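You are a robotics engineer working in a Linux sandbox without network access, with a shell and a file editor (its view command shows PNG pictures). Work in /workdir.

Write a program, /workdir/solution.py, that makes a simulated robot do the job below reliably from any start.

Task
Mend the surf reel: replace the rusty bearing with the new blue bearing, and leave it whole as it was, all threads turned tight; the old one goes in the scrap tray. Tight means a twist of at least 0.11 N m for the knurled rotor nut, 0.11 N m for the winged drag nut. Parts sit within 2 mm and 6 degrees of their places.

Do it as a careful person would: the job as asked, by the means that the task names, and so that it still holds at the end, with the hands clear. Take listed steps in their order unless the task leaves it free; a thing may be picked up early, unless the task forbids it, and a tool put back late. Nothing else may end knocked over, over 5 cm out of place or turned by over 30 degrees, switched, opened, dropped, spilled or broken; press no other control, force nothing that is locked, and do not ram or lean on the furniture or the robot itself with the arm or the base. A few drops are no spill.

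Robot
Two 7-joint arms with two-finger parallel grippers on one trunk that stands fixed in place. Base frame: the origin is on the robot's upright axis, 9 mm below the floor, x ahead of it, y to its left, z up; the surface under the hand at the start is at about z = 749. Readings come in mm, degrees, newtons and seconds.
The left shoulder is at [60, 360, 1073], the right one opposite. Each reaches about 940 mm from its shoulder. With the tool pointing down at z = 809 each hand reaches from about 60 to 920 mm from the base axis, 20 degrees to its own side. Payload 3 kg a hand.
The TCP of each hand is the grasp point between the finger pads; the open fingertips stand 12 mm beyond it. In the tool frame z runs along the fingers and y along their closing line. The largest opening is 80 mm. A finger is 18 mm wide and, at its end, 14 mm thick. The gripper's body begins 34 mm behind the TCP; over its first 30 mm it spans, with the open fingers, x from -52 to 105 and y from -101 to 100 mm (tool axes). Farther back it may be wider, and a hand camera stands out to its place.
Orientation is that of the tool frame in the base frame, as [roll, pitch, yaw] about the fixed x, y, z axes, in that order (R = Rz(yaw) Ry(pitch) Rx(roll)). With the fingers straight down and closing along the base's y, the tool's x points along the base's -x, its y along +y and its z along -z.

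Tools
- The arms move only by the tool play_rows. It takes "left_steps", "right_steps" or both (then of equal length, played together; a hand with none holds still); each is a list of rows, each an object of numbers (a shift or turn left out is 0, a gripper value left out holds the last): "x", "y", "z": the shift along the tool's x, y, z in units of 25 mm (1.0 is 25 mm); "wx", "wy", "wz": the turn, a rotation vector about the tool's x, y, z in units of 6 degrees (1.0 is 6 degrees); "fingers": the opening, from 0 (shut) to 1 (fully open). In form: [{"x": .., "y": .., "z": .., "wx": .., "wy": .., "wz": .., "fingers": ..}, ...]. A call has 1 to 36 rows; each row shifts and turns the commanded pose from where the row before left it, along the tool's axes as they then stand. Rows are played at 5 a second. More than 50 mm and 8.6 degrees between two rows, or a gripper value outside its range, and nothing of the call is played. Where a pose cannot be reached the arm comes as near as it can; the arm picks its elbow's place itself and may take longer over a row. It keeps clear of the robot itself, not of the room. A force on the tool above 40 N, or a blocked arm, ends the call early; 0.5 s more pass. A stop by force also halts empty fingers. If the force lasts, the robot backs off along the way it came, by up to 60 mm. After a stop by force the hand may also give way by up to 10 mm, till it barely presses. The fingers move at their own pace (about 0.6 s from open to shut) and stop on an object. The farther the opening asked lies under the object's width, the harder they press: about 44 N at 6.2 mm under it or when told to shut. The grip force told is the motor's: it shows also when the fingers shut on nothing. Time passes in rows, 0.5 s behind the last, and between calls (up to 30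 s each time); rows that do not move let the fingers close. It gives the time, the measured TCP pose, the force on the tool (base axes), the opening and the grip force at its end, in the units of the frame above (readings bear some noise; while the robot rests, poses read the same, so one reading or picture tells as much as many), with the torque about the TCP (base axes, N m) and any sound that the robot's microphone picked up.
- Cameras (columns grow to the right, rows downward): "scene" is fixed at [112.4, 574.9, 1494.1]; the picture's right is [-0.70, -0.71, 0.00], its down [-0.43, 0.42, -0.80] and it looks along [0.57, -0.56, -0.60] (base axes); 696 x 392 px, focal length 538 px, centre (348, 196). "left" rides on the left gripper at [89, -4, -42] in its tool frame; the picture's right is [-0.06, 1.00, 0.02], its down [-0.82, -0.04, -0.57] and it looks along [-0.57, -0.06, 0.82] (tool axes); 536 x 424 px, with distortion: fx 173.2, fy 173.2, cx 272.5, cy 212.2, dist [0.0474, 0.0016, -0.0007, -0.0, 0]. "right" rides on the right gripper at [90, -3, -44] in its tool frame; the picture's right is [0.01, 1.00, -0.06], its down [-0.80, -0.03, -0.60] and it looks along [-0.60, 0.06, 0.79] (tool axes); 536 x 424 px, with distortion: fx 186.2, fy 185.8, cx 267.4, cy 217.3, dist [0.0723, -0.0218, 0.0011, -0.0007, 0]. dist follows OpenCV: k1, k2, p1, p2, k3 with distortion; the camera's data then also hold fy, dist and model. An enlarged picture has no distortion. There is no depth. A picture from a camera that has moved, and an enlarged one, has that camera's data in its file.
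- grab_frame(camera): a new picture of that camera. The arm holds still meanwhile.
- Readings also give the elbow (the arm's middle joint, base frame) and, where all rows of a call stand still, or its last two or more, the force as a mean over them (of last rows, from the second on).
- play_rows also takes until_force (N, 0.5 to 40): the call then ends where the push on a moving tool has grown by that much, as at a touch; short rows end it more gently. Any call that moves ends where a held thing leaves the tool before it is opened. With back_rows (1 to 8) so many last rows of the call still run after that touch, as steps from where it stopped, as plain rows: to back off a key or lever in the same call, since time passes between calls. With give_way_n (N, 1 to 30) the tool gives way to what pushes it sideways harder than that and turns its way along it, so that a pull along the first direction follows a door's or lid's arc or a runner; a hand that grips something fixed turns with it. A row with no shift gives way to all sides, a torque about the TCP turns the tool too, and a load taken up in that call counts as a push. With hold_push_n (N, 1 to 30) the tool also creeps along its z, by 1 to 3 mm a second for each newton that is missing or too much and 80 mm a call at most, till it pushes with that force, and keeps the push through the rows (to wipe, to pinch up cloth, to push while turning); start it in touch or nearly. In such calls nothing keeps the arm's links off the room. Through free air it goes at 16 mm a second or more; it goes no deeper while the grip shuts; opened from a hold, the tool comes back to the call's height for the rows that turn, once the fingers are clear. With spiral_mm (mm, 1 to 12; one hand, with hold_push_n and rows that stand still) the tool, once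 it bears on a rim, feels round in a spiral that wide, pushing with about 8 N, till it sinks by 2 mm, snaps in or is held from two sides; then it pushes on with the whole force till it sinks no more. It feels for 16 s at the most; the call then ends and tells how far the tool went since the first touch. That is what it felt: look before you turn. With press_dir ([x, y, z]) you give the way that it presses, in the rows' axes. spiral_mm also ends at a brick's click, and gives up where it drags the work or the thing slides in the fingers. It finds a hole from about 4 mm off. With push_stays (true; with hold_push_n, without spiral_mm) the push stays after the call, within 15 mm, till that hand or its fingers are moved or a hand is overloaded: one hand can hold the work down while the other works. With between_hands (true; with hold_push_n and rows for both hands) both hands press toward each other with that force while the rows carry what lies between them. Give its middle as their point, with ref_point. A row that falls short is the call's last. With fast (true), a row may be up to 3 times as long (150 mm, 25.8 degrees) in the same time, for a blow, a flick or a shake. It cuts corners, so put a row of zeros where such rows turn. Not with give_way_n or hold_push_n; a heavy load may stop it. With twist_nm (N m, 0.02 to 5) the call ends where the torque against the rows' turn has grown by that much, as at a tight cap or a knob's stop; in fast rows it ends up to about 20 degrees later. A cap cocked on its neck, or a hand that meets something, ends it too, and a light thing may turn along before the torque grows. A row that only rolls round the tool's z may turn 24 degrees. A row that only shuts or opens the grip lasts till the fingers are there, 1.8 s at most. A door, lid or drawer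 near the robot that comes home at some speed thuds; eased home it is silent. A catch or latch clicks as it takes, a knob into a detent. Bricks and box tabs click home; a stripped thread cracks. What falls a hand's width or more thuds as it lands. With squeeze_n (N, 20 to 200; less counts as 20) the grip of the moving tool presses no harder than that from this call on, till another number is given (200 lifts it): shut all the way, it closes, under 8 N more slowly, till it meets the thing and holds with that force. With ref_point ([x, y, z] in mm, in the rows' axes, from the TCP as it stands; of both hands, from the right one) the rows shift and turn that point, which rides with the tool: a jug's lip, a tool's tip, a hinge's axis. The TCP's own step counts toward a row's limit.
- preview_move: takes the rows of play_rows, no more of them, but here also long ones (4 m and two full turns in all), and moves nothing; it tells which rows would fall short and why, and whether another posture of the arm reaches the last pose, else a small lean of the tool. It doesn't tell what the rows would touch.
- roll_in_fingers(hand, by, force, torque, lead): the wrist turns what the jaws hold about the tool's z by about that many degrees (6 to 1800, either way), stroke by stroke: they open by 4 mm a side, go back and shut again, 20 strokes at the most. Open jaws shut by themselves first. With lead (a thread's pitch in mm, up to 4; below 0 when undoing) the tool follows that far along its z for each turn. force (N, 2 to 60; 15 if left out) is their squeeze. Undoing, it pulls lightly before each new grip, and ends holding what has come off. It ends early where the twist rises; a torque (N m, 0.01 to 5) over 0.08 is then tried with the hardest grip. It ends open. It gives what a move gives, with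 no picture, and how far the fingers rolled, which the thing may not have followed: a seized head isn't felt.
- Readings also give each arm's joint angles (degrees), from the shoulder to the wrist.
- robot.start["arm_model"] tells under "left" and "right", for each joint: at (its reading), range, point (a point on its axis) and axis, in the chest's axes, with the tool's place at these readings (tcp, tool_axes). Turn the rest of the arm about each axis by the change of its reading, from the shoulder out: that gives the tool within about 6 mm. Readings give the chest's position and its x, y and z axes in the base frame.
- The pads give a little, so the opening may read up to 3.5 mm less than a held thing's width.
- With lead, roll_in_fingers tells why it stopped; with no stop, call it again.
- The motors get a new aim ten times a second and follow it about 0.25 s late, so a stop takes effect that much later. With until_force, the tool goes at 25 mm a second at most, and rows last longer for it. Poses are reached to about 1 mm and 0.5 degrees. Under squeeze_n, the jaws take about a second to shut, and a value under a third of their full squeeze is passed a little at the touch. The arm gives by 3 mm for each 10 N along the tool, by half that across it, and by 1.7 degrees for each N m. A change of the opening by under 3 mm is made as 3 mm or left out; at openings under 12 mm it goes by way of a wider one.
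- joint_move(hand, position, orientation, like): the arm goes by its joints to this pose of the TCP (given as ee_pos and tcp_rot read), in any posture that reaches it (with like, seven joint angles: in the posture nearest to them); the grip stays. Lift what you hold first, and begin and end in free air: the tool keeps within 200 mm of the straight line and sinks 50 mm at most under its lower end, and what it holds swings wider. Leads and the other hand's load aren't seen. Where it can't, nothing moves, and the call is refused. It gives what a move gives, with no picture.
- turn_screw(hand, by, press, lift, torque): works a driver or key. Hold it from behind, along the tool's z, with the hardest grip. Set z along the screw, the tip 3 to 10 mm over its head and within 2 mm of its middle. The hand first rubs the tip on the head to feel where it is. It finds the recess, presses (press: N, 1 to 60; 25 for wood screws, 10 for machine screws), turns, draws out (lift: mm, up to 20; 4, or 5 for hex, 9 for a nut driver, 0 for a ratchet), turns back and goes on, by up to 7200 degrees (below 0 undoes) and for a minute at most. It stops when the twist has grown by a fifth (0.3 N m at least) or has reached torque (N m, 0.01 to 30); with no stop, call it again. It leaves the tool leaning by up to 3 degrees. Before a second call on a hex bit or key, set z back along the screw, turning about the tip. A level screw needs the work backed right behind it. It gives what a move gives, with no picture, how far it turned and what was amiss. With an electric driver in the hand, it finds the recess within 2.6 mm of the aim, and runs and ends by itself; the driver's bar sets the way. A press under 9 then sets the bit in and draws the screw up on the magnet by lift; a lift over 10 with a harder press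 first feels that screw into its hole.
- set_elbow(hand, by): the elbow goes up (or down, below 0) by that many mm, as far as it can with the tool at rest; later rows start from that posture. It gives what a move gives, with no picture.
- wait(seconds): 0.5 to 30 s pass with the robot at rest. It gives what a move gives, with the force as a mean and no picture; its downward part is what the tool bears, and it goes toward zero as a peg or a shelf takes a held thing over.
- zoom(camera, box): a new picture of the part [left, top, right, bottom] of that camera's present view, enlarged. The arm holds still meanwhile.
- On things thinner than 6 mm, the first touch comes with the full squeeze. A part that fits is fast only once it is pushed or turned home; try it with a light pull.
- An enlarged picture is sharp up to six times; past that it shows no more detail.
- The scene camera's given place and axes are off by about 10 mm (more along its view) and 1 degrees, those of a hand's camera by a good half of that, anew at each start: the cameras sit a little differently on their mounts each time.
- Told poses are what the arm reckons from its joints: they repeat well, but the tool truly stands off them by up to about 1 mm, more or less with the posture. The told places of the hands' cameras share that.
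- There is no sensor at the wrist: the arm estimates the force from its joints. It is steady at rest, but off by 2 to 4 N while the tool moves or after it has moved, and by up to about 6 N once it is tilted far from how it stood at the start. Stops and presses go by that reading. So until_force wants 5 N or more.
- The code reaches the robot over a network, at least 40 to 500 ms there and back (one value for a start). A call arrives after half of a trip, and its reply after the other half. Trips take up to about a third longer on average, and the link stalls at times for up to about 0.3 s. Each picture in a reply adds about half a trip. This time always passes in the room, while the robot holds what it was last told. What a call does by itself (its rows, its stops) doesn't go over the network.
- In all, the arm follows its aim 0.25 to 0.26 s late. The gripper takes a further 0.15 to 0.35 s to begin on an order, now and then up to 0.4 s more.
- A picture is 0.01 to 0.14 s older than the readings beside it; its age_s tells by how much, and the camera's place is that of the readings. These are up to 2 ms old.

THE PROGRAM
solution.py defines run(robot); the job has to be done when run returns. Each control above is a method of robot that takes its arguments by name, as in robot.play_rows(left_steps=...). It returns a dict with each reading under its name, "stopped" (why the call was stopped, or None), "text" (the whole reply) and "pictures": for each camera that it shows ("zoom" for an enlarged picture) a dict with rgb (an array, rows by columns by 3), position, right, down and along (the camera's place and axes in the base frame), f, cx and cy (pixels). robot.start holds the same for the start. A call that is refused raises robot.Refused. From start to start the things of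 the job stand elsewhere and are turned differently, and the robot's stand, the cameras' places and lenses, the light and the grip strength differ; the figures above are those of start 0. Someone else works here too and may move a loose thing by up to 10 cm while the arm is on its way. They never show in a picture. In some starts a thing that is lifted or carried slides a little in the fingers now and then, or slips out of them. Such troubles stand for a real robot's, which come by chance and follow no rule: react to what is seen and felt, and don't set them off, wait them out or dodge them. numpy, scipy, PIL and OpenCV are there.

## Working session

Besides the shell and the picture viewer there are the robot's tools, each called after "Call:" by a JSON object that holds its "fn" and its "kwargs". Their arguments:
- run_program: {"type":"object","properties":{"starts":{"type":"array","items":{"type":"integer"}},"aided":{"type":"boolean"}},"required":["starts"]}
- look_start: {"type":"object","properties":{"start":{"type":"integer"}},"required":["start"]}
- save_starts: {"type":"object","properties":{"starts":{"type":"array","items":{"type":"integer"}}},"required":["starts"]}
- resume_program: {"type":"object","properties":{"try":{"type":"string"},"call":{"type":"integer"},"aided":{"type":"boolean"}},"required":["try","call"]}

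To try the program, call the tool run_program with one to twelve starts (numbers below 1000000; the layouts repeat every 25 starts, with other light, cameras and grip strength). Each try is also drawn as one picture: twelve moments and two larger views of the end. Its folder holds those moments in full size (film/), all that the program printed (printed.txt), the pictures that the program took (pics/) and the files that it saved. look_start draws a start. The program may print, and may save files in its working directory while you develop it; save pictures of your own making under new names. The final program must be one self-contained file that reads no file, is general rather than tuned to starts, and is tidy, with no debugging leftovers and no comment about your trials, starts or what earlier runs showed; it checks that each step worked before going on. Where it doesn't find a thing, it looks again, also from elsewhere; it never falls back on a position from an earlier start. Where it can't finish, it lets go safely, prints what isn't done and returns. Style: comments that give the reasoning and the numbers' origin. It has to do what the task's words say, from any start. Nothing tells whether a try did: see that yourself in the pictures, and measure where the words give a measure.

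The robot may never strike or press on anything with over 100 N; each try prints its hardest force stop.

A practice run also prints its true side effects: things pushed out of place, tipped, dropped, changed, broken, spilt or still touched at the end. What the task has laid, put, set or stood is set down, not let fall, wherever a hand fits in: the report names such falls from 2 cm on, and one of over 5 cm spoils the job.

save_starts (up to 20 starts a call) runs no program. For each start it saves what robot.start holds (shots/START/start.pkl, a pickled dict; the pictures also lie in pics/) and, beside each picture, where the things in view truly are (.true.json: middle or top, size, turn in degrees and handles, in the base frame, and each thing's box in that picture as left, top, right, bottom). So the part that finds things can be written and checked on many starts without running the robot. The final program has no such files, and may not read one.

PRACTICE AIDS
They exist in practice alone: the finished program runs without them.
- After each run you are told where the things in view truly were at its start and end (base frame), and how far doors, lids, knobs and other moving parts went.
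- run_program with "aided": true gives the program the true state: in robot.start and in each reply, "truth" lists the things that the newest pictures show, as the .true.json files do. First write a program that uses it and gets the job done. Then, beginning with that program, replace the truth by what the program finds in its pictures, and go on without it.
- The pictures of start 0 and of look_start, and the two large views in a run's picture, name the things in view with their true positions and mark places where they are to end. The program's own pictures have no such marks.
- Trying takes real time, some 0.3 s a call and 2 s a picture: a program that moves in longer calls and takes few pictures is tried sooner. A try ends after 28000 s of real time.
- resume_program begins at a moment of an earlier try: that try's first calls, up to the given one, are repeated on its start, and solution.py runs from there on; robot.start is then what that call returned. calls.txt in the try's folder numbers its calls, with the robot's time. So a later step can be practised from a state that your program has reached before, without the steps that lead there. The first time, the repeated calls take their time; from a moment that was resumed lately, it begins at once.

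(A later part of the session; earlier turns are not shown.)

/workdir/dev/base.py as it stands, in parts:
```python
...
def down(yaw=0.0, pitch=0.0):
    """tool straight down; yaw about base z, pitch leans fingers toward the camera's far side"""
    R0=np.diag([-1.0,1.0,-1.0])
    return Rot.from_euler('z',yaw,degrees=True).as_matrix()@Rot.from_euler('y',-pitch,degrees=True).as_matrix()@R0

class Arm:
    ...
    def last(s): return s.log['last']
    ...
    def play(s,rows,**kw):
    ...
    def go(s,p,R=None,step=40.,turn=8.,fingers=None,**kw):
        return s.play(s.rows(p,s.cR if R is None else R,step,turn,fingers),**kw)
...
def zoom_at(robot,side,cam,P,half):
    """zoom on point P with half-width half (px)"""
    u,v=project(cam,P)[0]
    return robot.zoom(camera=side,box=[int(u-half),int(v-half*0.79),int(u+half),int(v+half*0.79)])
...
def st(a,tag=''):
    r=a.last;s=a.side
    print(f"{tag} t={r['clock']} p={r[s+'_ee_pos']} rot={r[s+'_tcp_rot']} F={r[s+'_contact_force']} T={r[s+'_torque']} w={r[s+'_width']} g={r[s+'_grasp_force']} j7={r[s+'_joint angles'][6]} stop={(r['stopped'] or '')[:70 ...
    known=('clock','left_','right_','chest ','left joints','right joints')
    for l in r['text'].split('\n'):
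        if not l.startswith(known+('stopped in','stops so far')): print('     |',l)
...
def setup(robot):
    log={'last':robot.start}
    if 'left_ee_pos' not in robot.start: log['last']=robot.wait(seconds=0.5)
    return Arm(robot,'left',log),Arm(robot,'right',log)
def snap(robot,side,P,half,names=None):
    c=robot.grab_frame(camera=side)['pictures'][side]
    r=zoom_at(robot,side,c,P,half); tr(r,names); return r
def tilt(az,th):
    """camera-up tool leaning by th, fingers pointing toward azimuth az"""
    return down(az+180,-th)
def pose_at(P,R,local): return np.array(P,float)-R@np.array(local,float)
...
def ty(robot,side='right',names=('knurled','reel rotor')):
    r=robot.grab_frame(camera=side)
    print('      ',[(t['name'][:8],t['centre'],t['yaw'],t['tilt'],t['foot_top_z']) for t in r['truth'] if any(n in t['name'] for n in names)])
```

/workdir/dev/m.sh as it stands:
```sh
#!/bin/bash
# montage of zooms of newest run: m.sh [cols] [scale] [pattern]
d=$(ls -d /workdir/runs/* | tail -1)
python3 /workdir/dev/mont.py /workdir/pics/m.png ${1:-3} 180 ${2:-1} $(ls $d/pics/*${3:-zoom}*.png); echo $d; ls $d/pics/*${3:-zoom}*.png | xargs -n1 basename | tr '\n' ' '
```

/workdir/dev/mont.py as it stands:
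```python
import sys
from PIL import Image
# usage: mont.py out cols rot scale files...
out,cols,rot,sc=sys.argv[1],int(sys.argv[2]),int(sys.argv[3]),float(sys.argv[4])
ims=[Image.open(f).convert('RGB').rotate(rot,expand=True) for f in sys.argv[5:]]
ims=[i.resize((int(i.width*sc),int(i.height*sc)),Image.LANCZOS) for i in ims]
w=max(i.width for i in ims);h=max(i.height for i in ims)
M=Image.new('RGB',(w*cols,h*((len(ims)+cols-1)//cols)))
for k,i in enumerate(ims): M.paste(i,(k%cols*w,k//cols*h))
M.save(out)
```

View /workdir/pics/m.png

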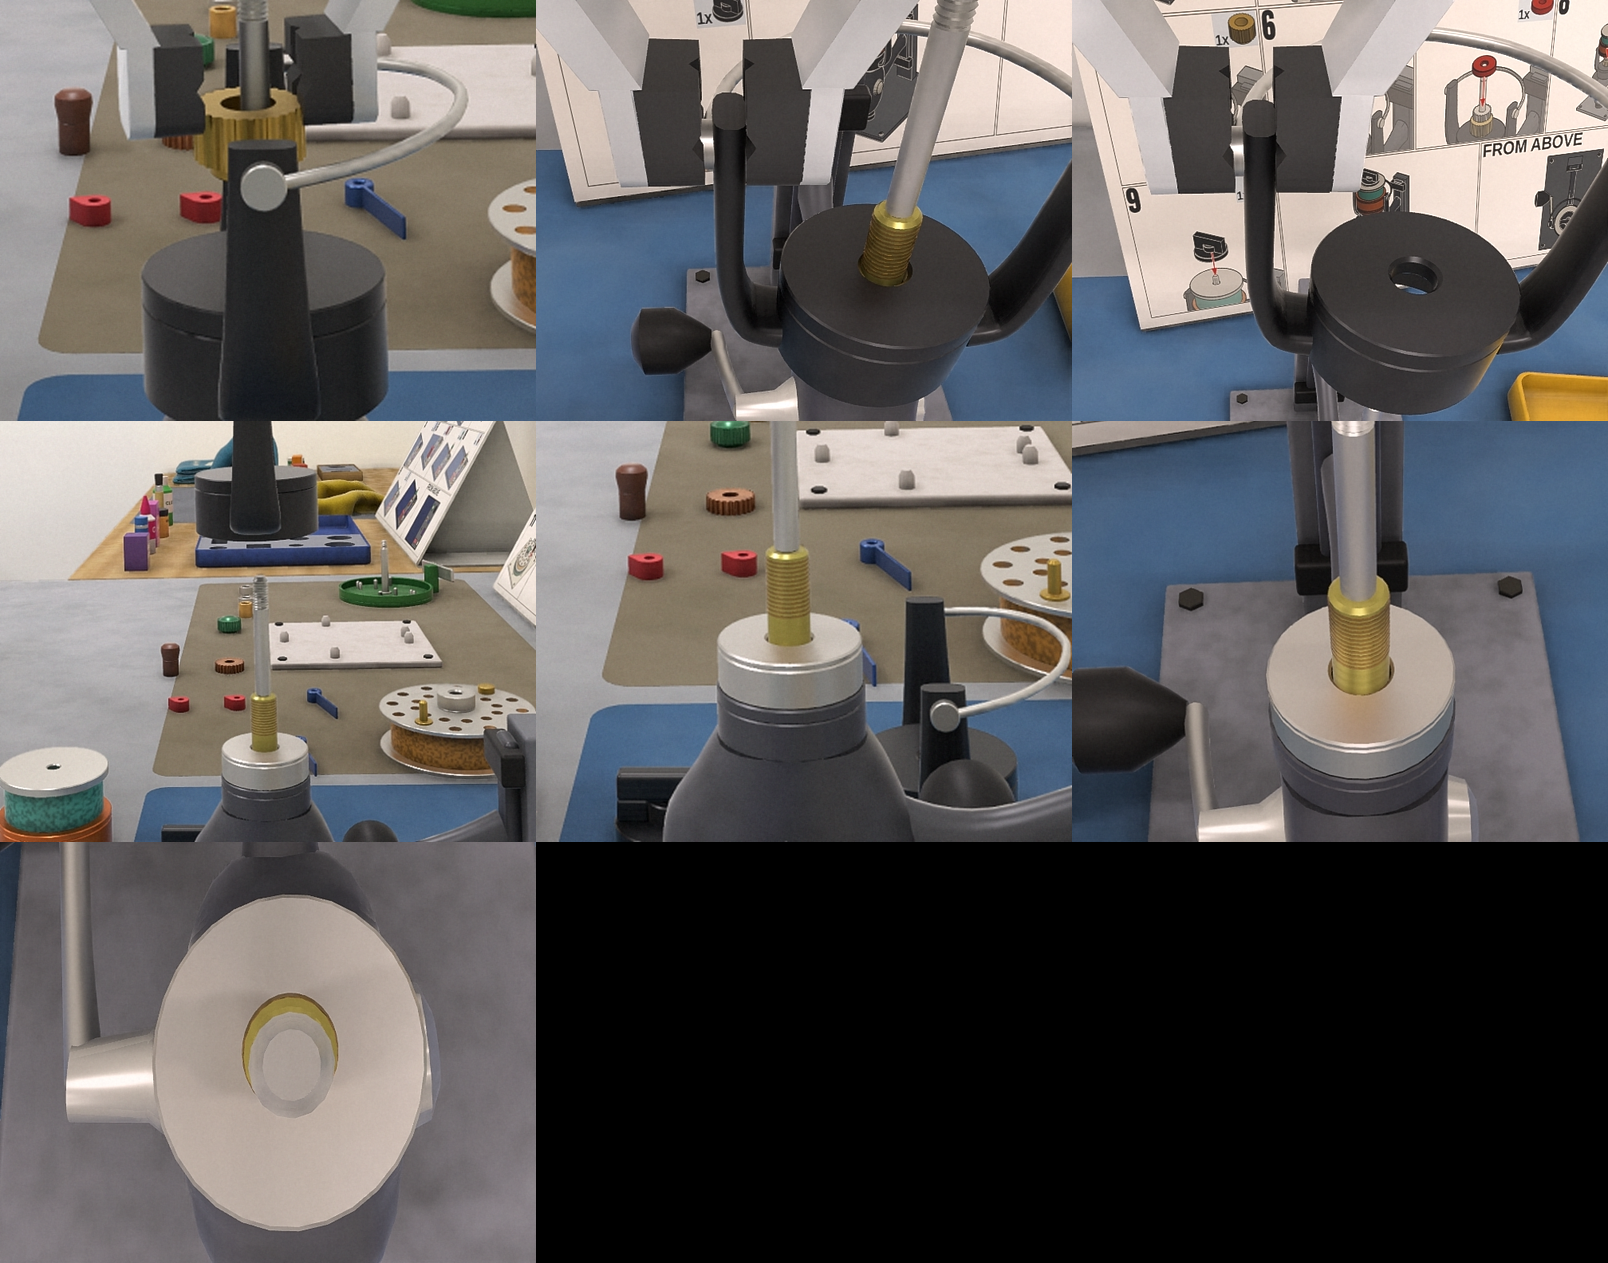

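```bash
cd /workdir; cat > dev/e1.py <<'E'
def run(robot):
    L,Rr=setup(robot)
    A=[599.2,84.2];loc=[-6,0,12]
    L.go([560,84,1000],down(-90));L.go([560,84,1000],down(-180))
    R=tilt(0,35)
    P=lambda xy,z:pose_at(list(xy)+[z],R,loc)
    L.go(P(A,950),R,fingers=42);st(L)
    L.go(P(A,870),step=15,until_force=8);L.go(P(A,843),step=5,until_force=8);st(L,'at')
    snap(robot,'left',A+[850],45,['xx'])
    L.play([{'fingers':0}],squeeze_n=30);st(L,'grip');ty(robot,names=['retainer'])
    snap(robot,'right',A+[880],45,['xx'])
    for z in (845,847,850,860):
        L.go(P(A,z),step=1);L.play([{}]*2);st(L,'lift');ty(robot,names=['retainer','rusty'])
    L.go(P(A,935),step=10)
    snap(robot,'left',A+[935],45,['xx'])
    xy=[600,-20]
    L.go(P(xy,935));L.go(P(xy,765));L.go(P(xy,745),step=3,until_force=6);st(L,'down')
    L.play([{'fingers':.6}]);L.go(P(xy,950));ty(robot,names=['retainer'])
    snap(robot,'right',A+[850],25,['rusty'])
    L.go(P(A,950),R,fingers=30)
    snap(robot,'left',A+[845],25,['xx'])
    L.go(P(A,870),step=15,until_force=8);L.go(P(A,845),step=5,until_force=8);L.go(P(A,838),step=1,until_force=6);st(L,'neck')
    print((L.pos+L.R@loc))
    L.go(L.cp+[0,0,.7]);
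    L.play([{'fingers':0}],squeeze_n=45);st(L,'grip');ty(robot,names=['rusty'])
    snap(robot,'right',A+[850],25,['xx'])
    for z in (844,846,848,850,860):
        L.go(P(A,z),step=1);L.play([{}]*2);st(L,'lift');ty(robot,names=['rusty'])
    L.go(P(A,935),step=10)
    snap(robot,'left',A+[935],45,['xx'])
    snap(robot,'right',A+[850],25,['xx'])
E
cat dev/base.py dev/e1.py > solution.py
```

```text
(no output)
```

Call:
{"fn": "resume_program", "kwargs": {"try": "020_start0", "call": 270, "aided": true}}

```text
start 0: the program crashed; ended at 477 s after 63 calls; force stops 1, the hardest at 48 N; side effects: none; picture: runs/021_start0/film.png
truly, at the start (base frame, mm): blue bearing middle [453.0, 65.0, 754.0], turned -21.0 degrees; surf reel rotor middle [607.0, 84.0, 861.0], turned -89.0 degrees; surf reel spool middle [599.0, 84.0, 881.0], turned -89.0 degrees; winged drag nut middle [599.0, 84.0, 915.0], turned -89.0 degrees; scrap tray top [666.0, -88.0, 753.0], turned -97.0 degrees
truly, at the end (base frame, mm): blue bearing middle [453.0, 65.0, 754.0], turned -21.0 degrees; bearing retainer middle [599.0, -15.0, 754.0], turned -89.0 degrees; surf reel rotor middle [648.0, 203.0, 777.0], turned -90.0 degrees; clicker gear middle [470.0, -19.0, 752.0], turned -89.0 degrees; red spool shim middle [529.0, -14.0, 751.0], turned -90.0 degrees; surf reel spool middle [490.0, 200.0, 773.0], turned -89.0 degrees; knurled rotor nut middle [529.0, 35.0, 755.0], turned -89.0 degrees; winged drag nut middle [560.0, 200.0, 758.0], turned 0.0 degrees; rusty bearing middle [599.0, 84.0, 843.0], turned -89.0 degrees; scrap tray top [666.0, -88.0, 753.0], turned -97.0 degrees; scrap tray middle [666.0, -88.0, 760.0], turned -97.0 degrees; pawl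 spring middle [619.0, 333.0, 753.0], turned -167.0 degrees; surf reel leaflet middle [905.0, 20.0, 881.0], turned -78.0 degrees; fly reel spool middle [717.0, 354.0, 769.0], turned -131.0 degrees; pawl spring middle [636.0, 432.0, 753.0], turned -160.0 degrees; gear bridge middle [445.0, -410.0, 786.0], turned -110.0 degrees
749.0, 759.0])]
     T rusty bearing [599.0, 84.0, 842.0] [22.0, 22.0, 11.0] -89.0 0 [837.0, 848.0]
neck t=461.7 p=[597.2, 84.7, 854.8] rot=[-180.0, -34.8, 0.0] F=[0.6, 1.0, 2.5] T=[-0.14, 0.63, 0.04] w=30.1 g=0.2 j7=-70.5 stop=stopped in row 7 (left hand): the force on the tool changed by as much
[599.12166756  84.7        841.52192808]
grip t=463.6 p=[597.3, 84.3, 855.9] rot=[-180.0, -34.8, 0.0] F=[0.5, 0.2, 2.2] T=[-0.02, 0.46, 0.02] w=20.2 g=43.7 j7=-70.8 stop=
       [('rusty be', [599.0, 84.0, 842.0], -89.0, 0, [837.0, 848.0])]
lift t=465.9 p=[597.3, 84.3, 855.9] rot=[-180.0, -34.8, 0.0] F=[-0.6, 0.8, -1.6] T=[-0.02, 0.47, -0.01] w=20.2 g=43.8 j7=-71.0 stop=
       [('rusty be', [599.0, 84.0, 842.0], -89.0, 0, [837.0, 848.0])]
lift t=467.9 p=[597.4, 84.3, 855.9] rot=[-179.9, -34.6, -0.1] F=[-2.2, 2.2, -5.4] T=[-0.03, 0.5, 0.04] w=20.2 g=44.2 j7=-71.8 stop=
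       [('rusty be', [599.0, 84.0, 842.0], -89.0, 0, [837.0, 848.0])]
lift t=469.9 p=[597.4, 84.2, 855.9] rot=[-179.8, -34.5, -0.1] F=[-2.3, 1.8, -10.3] T=[0.01, 0.5, 0.02] w=20.2 g=44.4 j7=-72.4 stop=
       [('rusty be', [599.0, 84.0, 842.0], -89.0, 0, [837.0, 848.0])]
lift t=472.0 p=[597.6, 84.5, 857.0] rot=[-179.8, -34.5, -0.1] F=[-2.2, 1.5, -14.2] T=[0.01, 0.53, 0.01] w=20.2 g=44.1 j7=-73.0 stop=
       [('rusty be', [599.0, 84.0, 842.0], -89.0, 0, [837.0, 848.0])]
lift t=475.6 p=[599.7, 84.2, 866.3] rot=[180.0, -34.8, 0.2] F=[-4.8, 1.6, -24.0] T=[-0.39, -0.04, -0.06] w=9.4 g=43.3 j7=-74.8 stop=
       [('rusty be', [599.0, 84.0, 843.0], -89.0, 3, [837.0, 849.0])]
Traceback (most recent call last):
  File "solution.py", line 128, in run
    snap(robot,'left',A+[935],45,['xx'])
    ~~~~^^^^^^^^^^^^^^^^^^^^^^^^^^^^^^^^
  File "solution.py", line 83, in snap
    r=zoom_at(robot,side,c,P,half); tr(r,names); return r
  File "solution.py", line 60, in zoom_at
    return robot.zoom(camera=side,box=[int(u-half),int(v-half*0.79),int(u+half),int(v+half*0.79)])
           ~~~~~~~~~~^^^^^^^^^^^^^^^^^^^^^^^^^^^^^^^^^^^^^^^^^^^^^^^^^^^^^^^^^^^^^^^^^^^^^^^^^^^^^
Refused: 1019 is not a number from 0 to 424
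```

```bash
cd /workdir; dev/m.sh 3 ; tail -1 $(ls -d runs/*|tail -1)/calls.txt;  cat $(ls -d runs/*|tail -1)/printed.txt | cut -c1-150 | head -13
```

```text
/workdir/runs/021_start0
323_zoom.png 331_zoom.png 335_zoom.png 350_zoom.png 359_zoom.png 362_zoom.png 370_zoom.png 332 476.7 s grab_frame
 t=425.7 p=[597.0, 83.7, 963.5] rot=[-179.9, -35.0, -0.1] F=[1.3, -1.0, 2.8] T=[-0.04, 0.39, 0.13] w=41.9 g=0.0 j7=-100.6 stop=
at t=431.2 p=[597.5, 84.2, 856.1] rot=[-179.8, -34.8, -0.1] F=[1.5, -0.6, 1.6] T=[0.07, 0.4, 0.23] w=41.9 g=0.1 j7=-71.0 stop=
grip t=433.2 p=[597.5, 84.0, 856.2] rot=[-179.8, -34.8, -0.1] F=[1.6, -0.6, 1.7] T=[0.08, 0.4, 0.22] w=32.0 g=25.0 j7=-71.0 stop=
       [('bearing ', [599.0, 84.0, 845.0], -89.0, 0, [840.0, 850.0])]
lift t=435.5 p=[597.6, 84.2, 858.1] rot=[-179.8, -34.8, -0.1] F=[0.7, -1.1, 0.5] T=[-0.13, 0.28, 0.15] w=32.0 g=26.5 j7=-71.8 stop=
       [('bearing ', [599.0, 84.0, 847.0], -89.0, 0, [842.0, 852.0])]
lift t=437.7 p=[597.6, 84.1, 860.3] rot=[-179.8, -34.8, -0.1] F=[0.6, -1.4, 0.4] T=[0.15, 0.4, 0.09] w=32.0 g=25.8 j7=-72.4 stop=
       [('bearing ', [599.0, 84.0, 849.0], -89.0, 0, [844.0, 854.0])]
lift t=439.9 p=[597.6, 84.5, 863.4] rot=[-179.8, -34.8, -0.1] F=[-0.6, -0.6, 1.0] T=[-0.12, 0.25, 0.08] w=32.0 g=25.7 j7=-73.5 stop=
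       [('bearing ', [599.0, 84.0, 852.0], -89.0, 0, [847.0, 857.0]), ('rusty be', [599.0, 84.0, 842.0], -89.0, 0, [837.0, 848.0])]
lift t=443.6 p=[598.3, 84.2, 873.4] rot=[-179.8, -34.8, -0.1] F=[-1.1, -1.1, 0.9] T=[0.05, 0.21, -0.04] w=32.0 g=25.5 j7=-76.8 stop=
       [('bearing ', [599.0, 84.0, 862.0], -89.0, 0, [857.0, 867.0]), ('rusty be', [599.0, 84.0, 842.0], -89.0, 0, [837.0, 848.0])]
down t=449.9 p=[595.0, -22.8, 777.8] rot=[-177.4, -35.3, -0.9] F=[-0.1, -2.2, 1.2] T=[-0.07, 0.19, 0.09] w=32.0 g=25.4 j7=-71.4 stop=stopped in row 3 
```

View /workdir/pics/m.png

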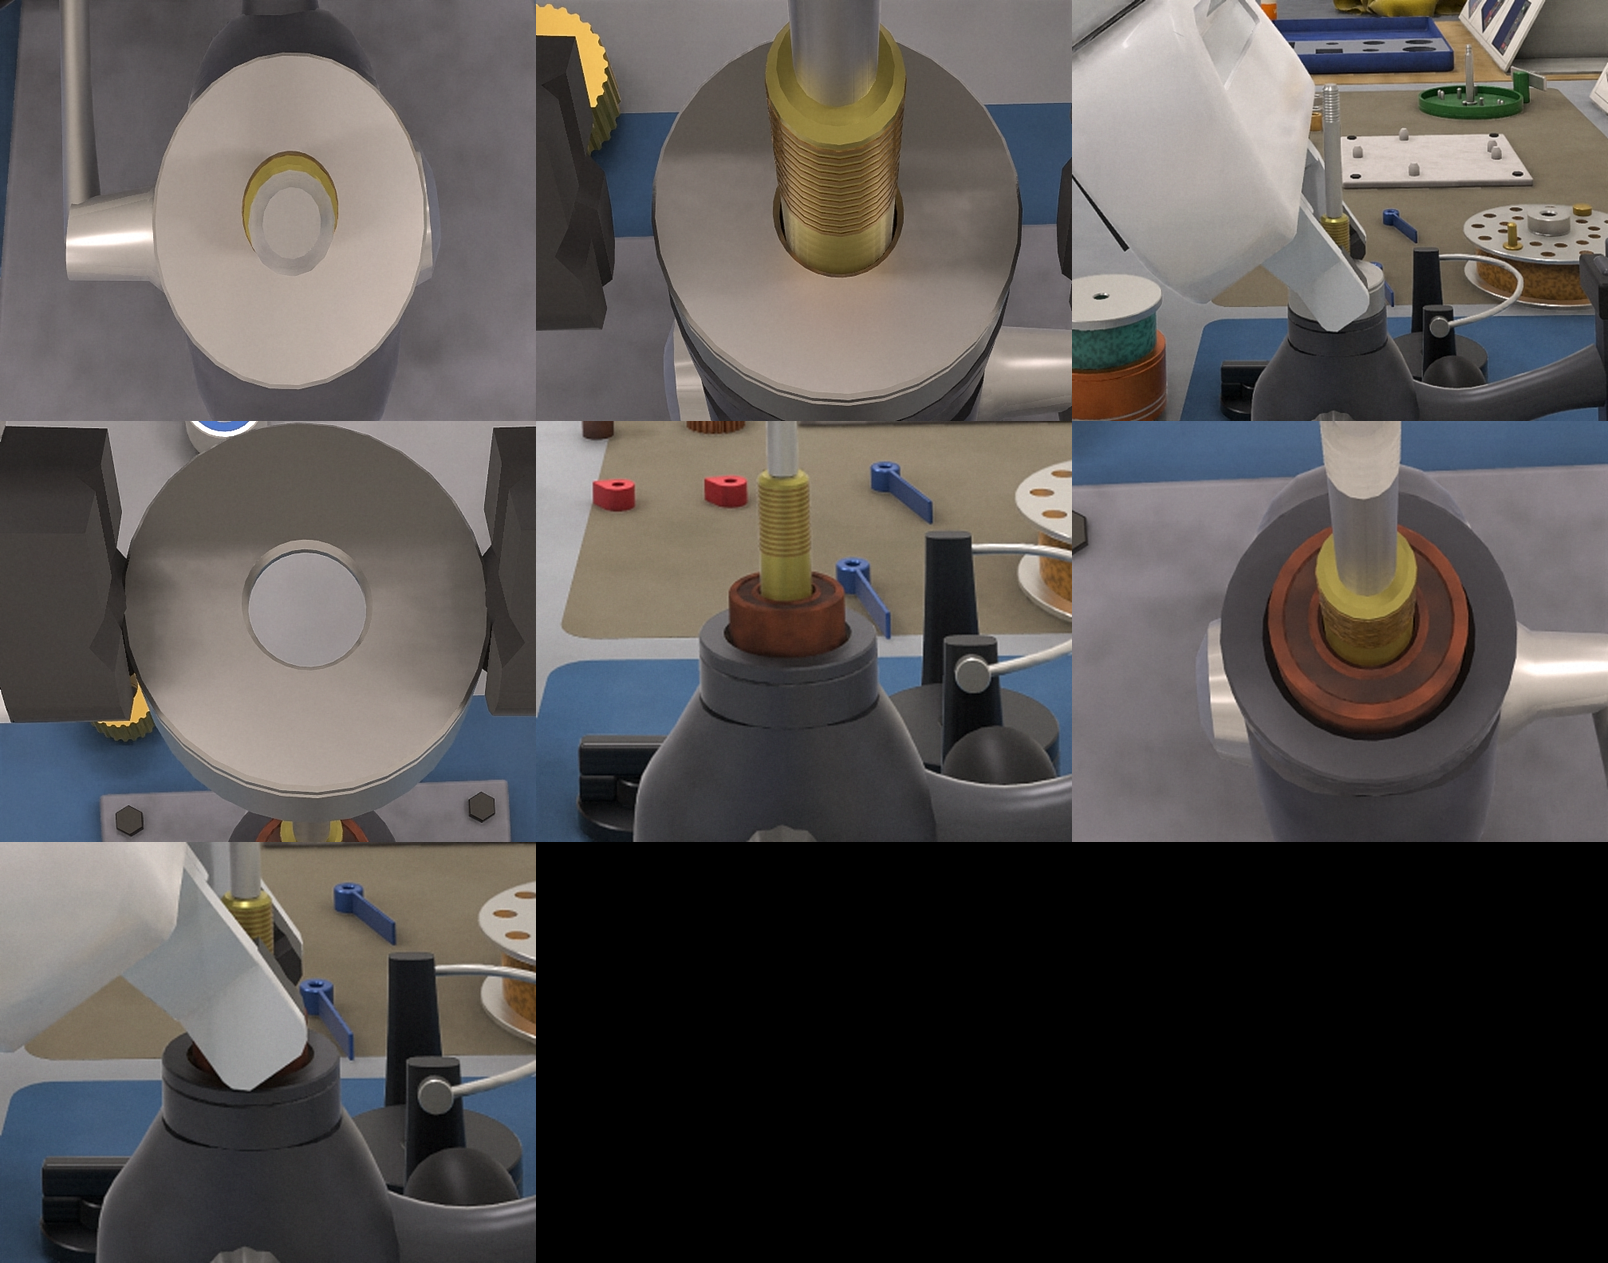

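```bash
cd /workdir; sed -n '300,322p' runs/021_start0/calls.txt | tr '\n' ';'; cat > dev/e1.py <<'E'
def run(robot):
    L,Rr=setup(robot)
    L.go([560,40,1080],down(0),fingers=80)
    Rr.go([560,-130,1100],down(90,55))
    for yaw in (-30,-60,-90):
        L.go([560,40,1080],down(yaw))
        P=L.pos+L.R@[0,40,3]
        snap(robot,'right',P,14,['xx'])
    snap(robot,'left',P,25,['xx'])
E
cat dev/base.py dev/e1.py > solution.py
```

```text
300 450.9 s play_rows;301 452.4 s play_rows;302 452.5 s grab_frame;303 452.6 s grab_frame;304 452.7 s zoom;305 453.9 s play_rows;306 453.9 s grab_frame;307 454.0 s zoom;308 457.8 s play_rows;309 459.4 s play_rows;310 461.7 s play_rows;311 462.5 s play_rows;312 463.6 s play_rows;313 463.7 s grab_frame;314 463.8 s grab_frame;315 463.9 s zoom;316 464.9 s play_rows;317 465.9 s play_rows;318 465.9 s grab_frame;319 466.9 s play_rows;320 467.9 s play_rows;321 468.0 s grab_frame;322 469.0 s play_rows;
```

Call:
{"fn": "run_program", "kwargs": {"starts": [0], "aided": true}}

```text
start 0: the program ran to its end; ended at 10 s after 13 calls; force stops 0; side effects: none; picture: runs/022_start0/film.png
truly, at the start (base frame, mm): blue bearing middle [453.0, 65.0, 754.0], turned -21.0 degrees; surf reel rotor middle [607.0, 84.0, 861.0], turned -89.0 degrees; surf reel spool middle [599.0, 84.0, 881.0], turned -89.0 degrees; winged drag nut middle [599.0, 84.0, 915.0], turned -89.0 degrees; scrap tray top [666.0, -88.0, 753.0], turned -97.0 degrees
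truly, at the end (base frame, mm): blue bearing middle [453.0, 65.0, 754.0], turned -21.0 degrees; surf reel rotor middle [607.0, 84.0, 861.0], turned -89.0 degrees; surf reel spool middle [599.0, 84.0, 881.0], turned -89.0 degrees; winged drag nut middle [599.0, 84.0, 915.0], turned -89.0 degrees; scrap tray top [666.0, -88.0, 753.0], turned -97.0 degrees; scrap tray middle [666.0, -88.0, 760.0], turned -97.0 degrees; gear cover middle [655.0, -363.0, 768.0], turned -112.0 degrees; surf reel leaflet middle [905.0, 20.0, 881.0], turned -78.0 degrees; pawl spring middle [619.0, 333.0, 753.0], turned -167.0 degrees
```

```bash
cd /workdir; dev/m.sh 2
```

```text
/workdir/runs/022_start0
006_zoom.png 009_zoom.png 012_zoom.png 014_zoom.png 
```

View /workdir/pics/m.png

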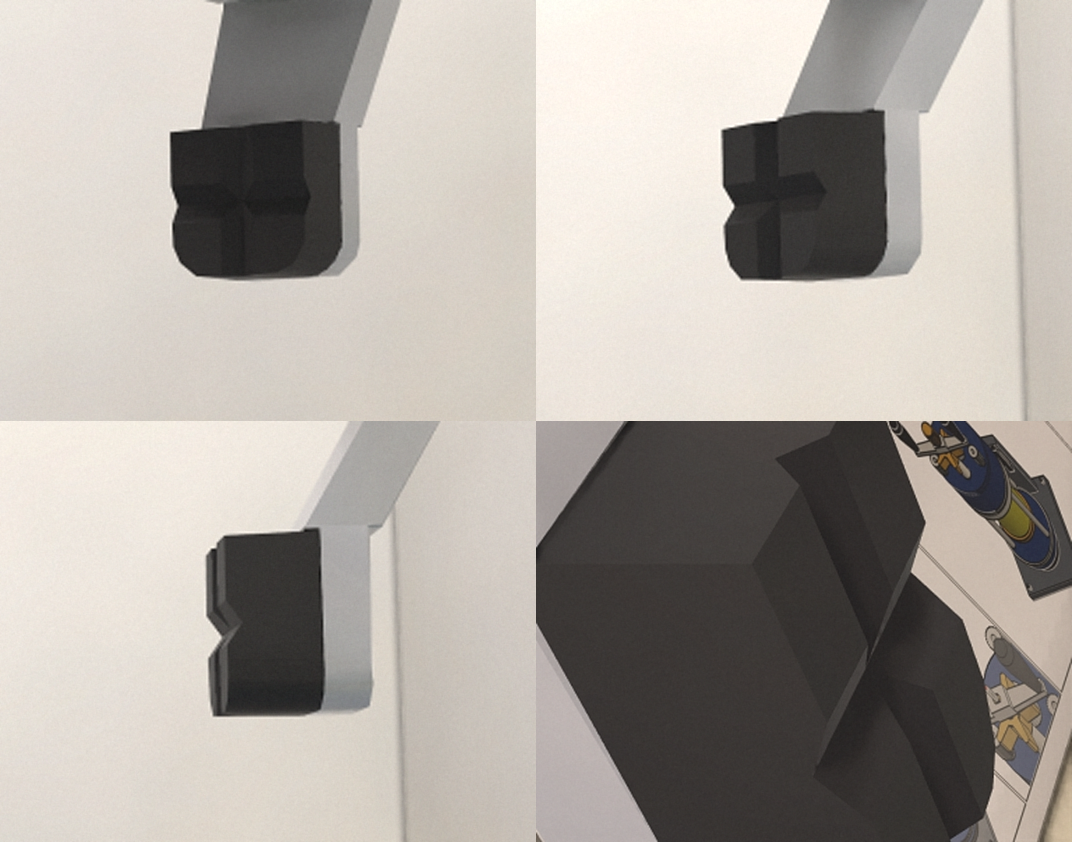

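```bash
cd /workdir; cat > dev/e1.py <<'E'
def run(robot):
    L,Rr=setup(robot)
    A=[599.2,84.2]
    for th,u0 in ((35,-2),(50,-5),(35,-6)):
        loc=[u0,0,12];R=tilt(0,th)
        P=lambda xy,z:pose_at(list(xy)+[z],R,loc)
        L.go(P(A,860),R,fingers=30,step=10,turn=4)
        L.go(P(A,848),step=5,until_force=8);L.go(P(A,838),step=1,until_force=6)
        z=(L.pos+L.R@loc)[2];print('---',th,u0,'neck',z)
        L.go(P(A,z+.5));L.play([{'fingers':0}],squeeze_n=200);st(L,'grip');p0=L.pos
        for k in range(1,8):
            L.go(P(A,z+.5+1.5*k),step=1);L.play([{}]*2)
            t=[t for t in robot.grab_frame(camera='right')['truth'] if 'rusty' in t['name']][0]
            print(k,(L.pos-p0).round(1),L.force,L.width,L.last['left_grasp_force'],t['centre'],t['tilt'],t['foot_top_z'])
            if (L.pos-p0)[2]>2.5: break
        if t['centre'][2]>843.5: break
        L.play([{'fingers':.4}])
    snap(robot,'right',A+[850],25,['xx'])
E
cat dev/base.py dev/e1.py > solution.py
```

```text
(no output)
```

Call:
{"fn": "resume_program", "kwargs": {"try": "021_start0", "call": 308, "aided": true}}

```text
start 0: the program crashed; ended at 466 s after 8 calls; force stops 0; side effects: surf rusty is still touched; picture: runs/023_start0/film.png
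truly, at the start (base frame, mm): blue bearing middle [453.0, 65.0, 754.0], turned -21.0 degrees; surf reel rotor middle [607.0, 84.0, 861.0], turned -89.0 degrees; surf reel spool middle [599.0, 84.0, 881.0], turned -89.0 degrees; winged drag nut middle [599.0, 84.0, 915.0], turned -89.0 degrees; scrap tray top [666.0, -88.0, 753.0], turned -97.0 degrees
truly, at the end (base frame, mm): blue bearing middle [453.0, 65.0, 754.0], turned -21.0 degrees; bearing retainer middle [599.0, -15.0, 754.0], turned -89.0 degrees; surf reel rotor middle [648.0, 203.0, 777.0], turned -90.0 degrees; clicker gear middle [470.0, -19.0, 752.0], turned -89.0 degrees; red spool shim middle [529.0, -14.0, 751.0], turned -90.0 degrees; surf reel spool middle [490.0, 200.0, 773.0], turned -89.0 degrees; knurled rotor nut middle [529.0, 35.0, 755.0], turned -89.0 degrees; winged drag nut middle [560.0, 200.0, 758.0], turned 0.0 degrees; scrap tray top [666.0, -88.0, 753.0], turned -97.0 degrees; scrap tray middle [666.0, -88.0, 760.0], turned -97.0 degrees; pawl spring middle [619.0, 333.0, 753.0], turned -167.0 degrees; fly reel spool middle [717.0, 354.0, 769.0], turned -131.0 degrees; surf reel leaflet middle [905.0, 20.0, 881.0], turned -78.0 degrees; gear cover middle [655.0, -363.0, 768.0], turned -112.0 degrees; gear bridge middle [445.0, -410.0, 786.0], turned -110.0 degrees
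--- 35 -2 neck 843.8047823550266
grip t=464.1 p=[593.5, 84.3, 855.0] rot=[-179.9, -34.8, 0.0] F=[0.7, -1.0, 3.5] T=[0.15, 0.48, 0.01] w=20.2 g=43.7 j7=-69.6 stop=
Traceback (most recent call last):
  File "solution.py", line 111, in run
    t=[t for t in robot.grab_frame(camera='right')['truth'] if 'rusty' in t['name']][0]
      ~~~~~~~~~~~~~~~~~~~~~~~~~~~~~~~~~~~~~~~~~~~~~~~~~~~~~~~~~~~~~~~~~~~~~~~~~~~~~~^^^
IndexError: list index out of range
```

```bash
cd /workdir; sed -i "s/grab_frame(camera='right')\['truth'\] if 'rusty' in t\['name'\]\]\[0\]/grab_frame(camera='left')['truth']+[dict(name='rusty',centre=[0,0,0],tilt=0,foot_top_z=0)] if 'rusty' in t['name']][0]/" dev/e1.py; cat dev/base.py dev/e1.py > solution.py
```

```text
(no output)
```

Call:
{"fn": "resume_program", "kwargs": {"try": "021_start0", "call": 308, "aided": true}}

```text
start 0: the program ran to its end; ended at 477 s after 25 calls; force stops 0; side effects: none; picture: runs/024_start0/film.png
truly, at the start (base frame, mm): blue bearing middle [453.0, 65.0, 754.0], turned -21.0 degrees; surf reel rotor middle [607.0, 84.0, 861.0], turned -89.0 degrees; surf reel spool middle [599.0, 84.0, 881.0], turned -89.0 degrees; winged drag nut middle [599.0, 84.0, 915.0], turned -89.0 degrees; scrap tray top [666.0, -88.0, 753.0], turned -97.0 degrees
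truly, at the end (base frame, mm): blue bearing middle [453.0, 65.0, 754.0], turned -21.0 degrees; bearing retainer middle [599.0, -15.0, 754.0], turned -89.0 degrees; surf reel rotor middle [648.0, 203.0, 777.0], turned -90.0 degrees; clicker gear middle [470.0, -19.0, 752.0], turned -89.0 degrees; red spool shim middle [529.0, -14.0, 751.0], turned -90.0 degrees; surf reel spool middle [490.0, 200.0, 773.0], turned -89.0 degrees; knurled rotor nut middle [529.0, 35.0, 755.0], turned -89.0 degrees; winged drag nut middle [560.0, 200.0, 758.0], turned 0.0 degrees; rusty bearing middle [599.0, 84.0, 844.0], turned -89.0 degrees; scrap tray top [666.0, -88.0, 753.0], turned -97.0 degrees; scrap tray middle [666.0, -88.0, 760.0], turned -97.0 degrees; pawl spring middle [619.0, 333.0, 753.0], turned -167.0 degrees; surf reel leaflet middle [905.0, 20.0, 881.0], turned -78.0 degrees; fly reel spool middle [717.0, 354.0, 769.0], turned -131.0 degrees; pawl spring middle [636.0, 432.0, 753.0], turned -160.0 degrees; gear bridge middle [445.0, -410.0, 786.0], turned -110.0 degrees
--- 35 -2 neck 843.8047823550266
grip t=464.1 p=[593.5, 84.3, 855.0] rot=[-179.9, -34.8, 0.0] F=[0.7, -1.0, 3.5] T=[0.15, 0.48, 0.01] w=20.2 g=43.7 j7=-69.6 stop=
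1 [0. 0. 0.] [-1.4 -1.5 -1.9] 20.2 44.1 [599.0, 84.0, 842.0] 0 [837.0, 848.0]
2 [0.1 0.  0. ] [-2.  -1.6 -5.1] 20.2 44.1 [599.0, 84.0, 842.0] 0 [837.0, 848.0]
3 [ 0.  -0.1  0.2] [ -3.1  -2.9 -10.3] 20.2 44.3 [599.0, 84.0, 842.0] 0 [837.0, 848.0]
4 [ 0.1 -0.2  0.9] [ -2.7  -2.8 -12. ] 20.2 43.7 [599.0, 84.0, 842.0] 0 [837.0, 848.0]
5 [0.5 0.  2.3] [ -2.9  -1.8 -16.1] 20.2 44.6 [599.0, 84.0, 843.0] 0 [838.0, 849.0]
6 [0.8 0.  3.4] [ -1.3   0.7 -17.1] 20.2 43.9 [599.0, 84.0, 844.0] 0 [838.0, 849.0]
```

```bash
cd /workdir; cat > dev/e1.py <<'E'
def run(robot):
    L,Rr=setup(robot)
    A=[599.2,84.2]
    th,u0=35,-2
    loc=[u0,0,12];R=tilt(0,th)
    P=lambda xy,z:pose_at(list(xy)+[z],R,loc)
    L.go(P(A,856),R,fingers=20,step=10,turn=4)
    L.play([{'fingers':0}],squeeze_n=200);L.play([{}]*2);st(L,'grip');p0=L.pos
    for k in range(1,9):
        L.go(P(A,856+1.5*k),step=1);L.play([{}]*2);a=L.pos-p0;f=L.force
        L.play([{}]*10)
        print(k,a.round(1),f,(L.pos-p0).round(1),L.force,L.width,L.last['left_grasp_force'])
    L.play([{'fingers':.4}])
    L.go(P(A,850),step=5)
    L.go(P(A,844.3),step=2);L.play([{'fingers':0}],squeeze_n=200);st(L,'grip');p0=L.pos
    L.go(P(A,858),step=5);st(L);ty(robot,'left',['rusty'])
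    L.play([{}]*3);st(L);ty(robot,'left',['rusty'])
    snap(robot,'right',A+[850],25,['xx'])
E
cat dev/base.py dev/e1.py > solution.py
```

```text
(no output)
```

Call:
{"fn": "resume_program", "kwargs": {"try": "021_start0", "call": 308, "aided": true}}

```text
start 0: the program ran to its end; ended at 506 s after 37 calls; force stops 0; side effects: none; picture: runs/025_start0/film.png
truly, at the start (base frame, mm): blue bearing middle [453.0, 65.0, 754.0], turned -21.0 degrees; surf reel rotor middle [607.0, 84.0, 861.0], turned -89.0 degrees; surf reel spool middle [599.0, 84.0, 881.0], turned -89.0 degrees; winged drag nut middle [599.0, 84.0, 915.0], turned -89.0 degrees; scrap tray top [666.0, -88.0, 753.0], turned -97.0 degrees
truly, at the end (base frame, mm): blue bearing middle [453.0, 65.0, 754.0], turned -21.0 degrees; bearing retainer middle [599.0, -15.0, 754.0], turned -89.0 degrees; surf reel rotor middle [648.0, 203.0, 777.0], turned -90.0 degrees; clicker gear middle [470.0, -19.0, 752.0], turned -89.0 degrees; red spool shim middle [529.0, -14.0, 751.0], turned -90.0 degrees; surf reel spool middle [490.0, 200.0, 773.0], turned -89.0 degrees; knurled rotor nut middle [529.0, 35.0, 755.0], turned -89.0 degrees; winged drag nut middle [560.0, 200.0, 758.0], turned 0.0 degrees; rusty bearing middle [599.0, 84.0, 844.0], turned -86.0 degrees; scrap tray top [666.0, -88.0, 753.0], turned -97.0 degrees; scrap tray middle [666.0, -88.0, 760.0], turned -97.0 degrees; pawl spring middle [619.0, 333.0, 753.0], turned -167.0 degrees; surf reel leaflet middle [905.0, 20.0, 881.0], turned -78.0 degrees; fly reel spool middle [717.0, 354.0, 769.0], turned -131.0 degrees; red pawl middle [530.0, 432.0, 753.0], turned -20.0 degrees; pawl spring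 middle [636.0, 432.0, 753.0], turned -160.0 degrees
grip t=461.4 p=[594.2, 84.3, 866.9] rot=[180.0, -34.9, 0.2] F=[1.6, -1.8, 1.8] T=[0.15, 0.62, 0.31] w=9.4 g=44.2 j7=-73.5 stop=
1 [0. 0. 0.] [-1.2 -0.7 -2.3] [0. 0. 0.] [ 0.  -1.2 -2.3] 9.4 43.9
2 [0. 0. 0.] [-3.  -1.  -9.3] [0.  0.  0.1] [ -1.9  -1.5 -10. ] 9.4 44.5
3 [0.  0.  0.1] [ -2.1  -2.1 -12. ] [0.1 0.  0.1] [ -2.   -2.1 -12.4] 9.4 43.7
4 [0.1 0.  0.1] [ -4.7  -1.4 -16. ] [0.1 0.  0.1] [ -2.   -2.5 -17.2] 9.4 44.1
5 [0.1 0.  0.2] [ -3.8  -2.2 -18.9] [0.1 0.  0.2] [ -1.6  -3.1 -19.1] 9.4 43.9
6 [0.1 0.  0.2] [ -2.1  -3.4 -22.4] [0.1 0.  0.2] [ -3.5  -2.6 -21. ] 9.4 44.3
7 [0.1 0.  0.3] [ -0.6  -4.7 -25.6] [0.1 0.  0.3] [  0.3  -5.1 -25.7] 9.4 43.8
8 [0.1 0.  0.3] [ -0.6  -5.2 -28. ] [0.1 0.  0.4] [ -0.3  -5.1 -27.2] 9.4 43.9
grip t=503.3 p=[594.2, 84.4, 855.1] rot=[-180.0, -35.1, 0.1] F=[1.0, -0.8, 0.8] T=[-0.14, 0.21, 0.15] w=20.2 g=44.4 j7=-68.4 stop=
 t=504.4 p=[595.0, 84.3, 867.0] rot=[-180.0, -35.1, 0.2] F=[3.1, -0.7, -3.7] T=[-0.26, 0.23, -0.34] w=9.4 g=44.2 j7=-72.9 stop=
       [('rusty be', [599.0, 84.0, 844.0], -86.0, 2, [838.0, 850.0])]
 t=505.7 p=[595.0, 84.3, 867.0] rot=[-180.0, -35.1, 0.2] F=[2.7, -0.5, -3.3] T=[-0.05, 0.59, -0.15] w=9.4 g=44.2 j7=-72.7 stop=
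       [('rusty be', [599.0, 84.0, 844.0], -86.0, 2, [838.0, 850.0])]
```

```bash
cd /workdir; cat > dev/e1.py <<'E'
TH,LOC,AZ=60,[-9,0,8],0
def run(robot):
    L,Rr=setup(robot)
    A=[599.2,84.2]
    loc=LOC;R=tilt(AZ,TH)
    P=lambda xy,z:pose_at(list(xy)+[z],R,loc)
    L.go(L.cp+[0,0,70]);L.go(P(A,940),R,fingers=30,step=20,turn=6)
    L.go(P(A,860),step=15,until_force=8)
    L.go(P(A,848),step=5,until_force=8);L.go(P(A,838),step=1,until_force=6)
    z=(L.pos+L.R@loc)[2];print('---','neck',z)
    L.go(P(A,z+.5));L.play([{'fingers':0}],squeeze_n=200);st(L,'grip');p0=L.pos
    snap(robot,'right',A+[850],25,['xx'])
    for k in range(1,11):
        L.go(P(A,z+.5+1.2*k),step=1);L.play([{}]*2)
        t=[t for t in robot.grab_frame(camera='left')['truth']+[dict(name='rusty',centre=[0,0,0],tilt=0,foot_top_z=0)] if 'rusty' in t['name']][0]
        print(k,(L.pos-p0).round(1),L.force,L.width,L.last['left_grasp_force'],t['centre'],t['tilt'],t['foot_top_z'])
    snap(robot,'right',A+[850],25,['xx'])
E
cat dev/base.py dev/e1.py > solution.py
```

```text
(no output)
```

Call:
{"fn": "resume_program", "kwargs": {"try": "021_start0", "call": 308, "aided": true}}

```text
start 0: the program ran to its end; ended at 490 s after 41 calls; force stops 0; side effects: surf rusty is still touched; picture: runs/026_start0/film.png
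truly, at the start (base frame, mm): blue bearing middle [453.0, 65.0, 754.0], turned -21.0 degrees; surf reel rotor middle [607.0, 84.0, 861.0], turned -89.0 degrees; surf reel spool middle [599.0, 84.0, 881.0], turned -89.0 degrees; winged drag nut middle [599.0, 84.0, 915.0], turned -89.0 degrees; scrap tray top [666.0, -88.0, 753.0], turned -97.0 degrees
truly, at the end (base frame, mm): blue bearing middle [453.0, 65.0, 754.0], turned -21.0 degrees; bearing retainer middle [599.0, -15.0, 754.0], turned -89.0 degrees; surf reel rotor middle [648.0, 203.0, 777.0], turned -90.0 degrees; clicker gear middle [470.0, -19.0, 752.0], turned -89.0 degrees; red spool shim middle [529.0, -14.0, 751.0], turned -90.0 degrees; surf reel spool middle [490.0, 200.0, 773.0], turned -89.0 degrees; knurled rotor nut middle [529.0, 35.0, 755.0], turned -89.0 degrees; winged drag nut middle [560.0, 200.0, 758.0], turned 0.0 degrees; rusty bearing middle [599.0, 84.0, 846.0], turned -85.0 degrees; scrap tray top [666.0, -88.0, 753.0], turned -97.0 degrees; scrap tray middle [666.0, -88.0, 760.0], turned -97.0 degrees; pawl spring middle [619.0, 333.0, 753.0], turned -167.0 degrees; surf reel leaflet middle [905.0, 20.0, 881.0], turned -78.0 degrees; fly reel spool middle [717.0, 354.0, 769.0], turned -131.0 degrees; pawl spring middle [636.0, 432.0, 753.0], turned -160.0 degrees; gear bridge middle [445.0, -410.0, 786.0], turned -110.0 degrees
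--- neck 841.7186711706271
grip t=469.7 p=[595.9, 84.3, 853.7] rot=[-179.8, -60.3, -0.3] F=[0.3, 0.4, 2.9] T=[-0.16, 0.51, -0.02] w=20.6 g=44.4 j7=-18.0 stop=
1 [0.  0.1 0. ] [-0.2  0.3 -0.9] 20.6 43.9 [599.0, 84.0, 842.0] 0 [837.0, 848.0]
2 [0.  0.1 0. ] [ -2.1   0.  -10.2] 20.6 43.9 [599.0, 84.0, 842.0] 0 [837.0, 848.0]
3 [0.  0.1 0.1] [ -2.1  -0.2 -13.4] 20.6 43.9 [599.0, 84.0, 842.0] 0 [837.0, 848.0]
4 [0.3 0.1 0.6] [ -1.9  -0.1 -15.2] 20.6 43.7 [599.0, 84.0, 843.0] 0 [837.0, 848.0]
5 [ 0.4 -0.1  2. ] [ -1.8  -0.1 -15.3] 20.6 44.1 [599.0, 84.0, 843.0] 0 [838.0, 849.0]
6 [0.8 0.  2.6] [ -1.8  -0.3 -16.9] 20.5 43.9 [599.0, 84.0, 844.0] 1 [838.0, 849.0]
7 [0.9 0.2 4.2] [ -0.9   0.1 -17.1] 20.5 43.7 [599.0, 84.0, 845.0] 0 [839.0, 850.0]
8 [0.9 0.2 4.4] [ -1.2   0.1 -17.1] 20.5 43.6 [599.0, 84.0, 845.0] 0 [839.0, 850.0]
9 [1.  0.  5.6] [ -2.2   1.1 -16.6] 20.5 43.9 [599.0, 84.0, 845.0] 0 [840.0, 851.0]
10 [ 1.1 -0.1  6.7] [ -2.    0.2 -16.3] 20.5 44.1 [599.0, 84.0, 846.0] 0 [841.0, 852.0]
```

```bash
cd /workdir; sed -n '309,318p' runs/026_start0/calls.txt | tr '\n' ';'; cat > dev/e1.py <<'E'
def run(robot):
    L,Rr=setup(robot)
    A=[599.2,84.2];p0=L.pos
    def rep(k):
        t=[t for t in robot.grab_frame(camera='left')['truth']+[dict(name='rusty',centre=[0,0,0],tilt=0,foot_top_z=0)] if 'rusty' in t['name']][0]
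        print(k,L.last['clock'],(L.pos-p0).round(1),L.force,L.width,L.last['left_grasp_force'],t['centre'],t['tilt'],t['foot_top_z'])
    c=robot.grab_frame(camera='right')['pictures']['right']
    z=lambda:zoom_at(robot,'right',c,A+[850],15)
    z()
    L.go(p0+[0,0,4.2],step=1);rep('pull');z()
    for k in range(2): L.log['last']=robot.wait(seconds=6);rep('wait');z()
    L.go(p0+[0,0,7.2],step=.1);rep('slow');z()
    L.log['last']=robot.wait(seconds=6);rep('wait');z()
    L.go(p0+[0,0,10.2],step=.1);rep('slow');z()
    L.go(p0+[0,0,13.2],step=.2);rep('slow');z()
    L.go(p0+[0,0,16.2],step=.2);rep('slow');z()
E
cat dev/base.py dev/e1.py > solution.py
```

```text
309 458.8 s play_rows;310 460.4 s play_rows;311 464.1 s play_rows;312 465.3 s play_rows;313 467.7 s play_rows;314 468.5 s play_rows;315 469.7 s play_rows;316 469.7 s grab_frame;317 469.9 s zoom;318 470.9 s play_rows;
```

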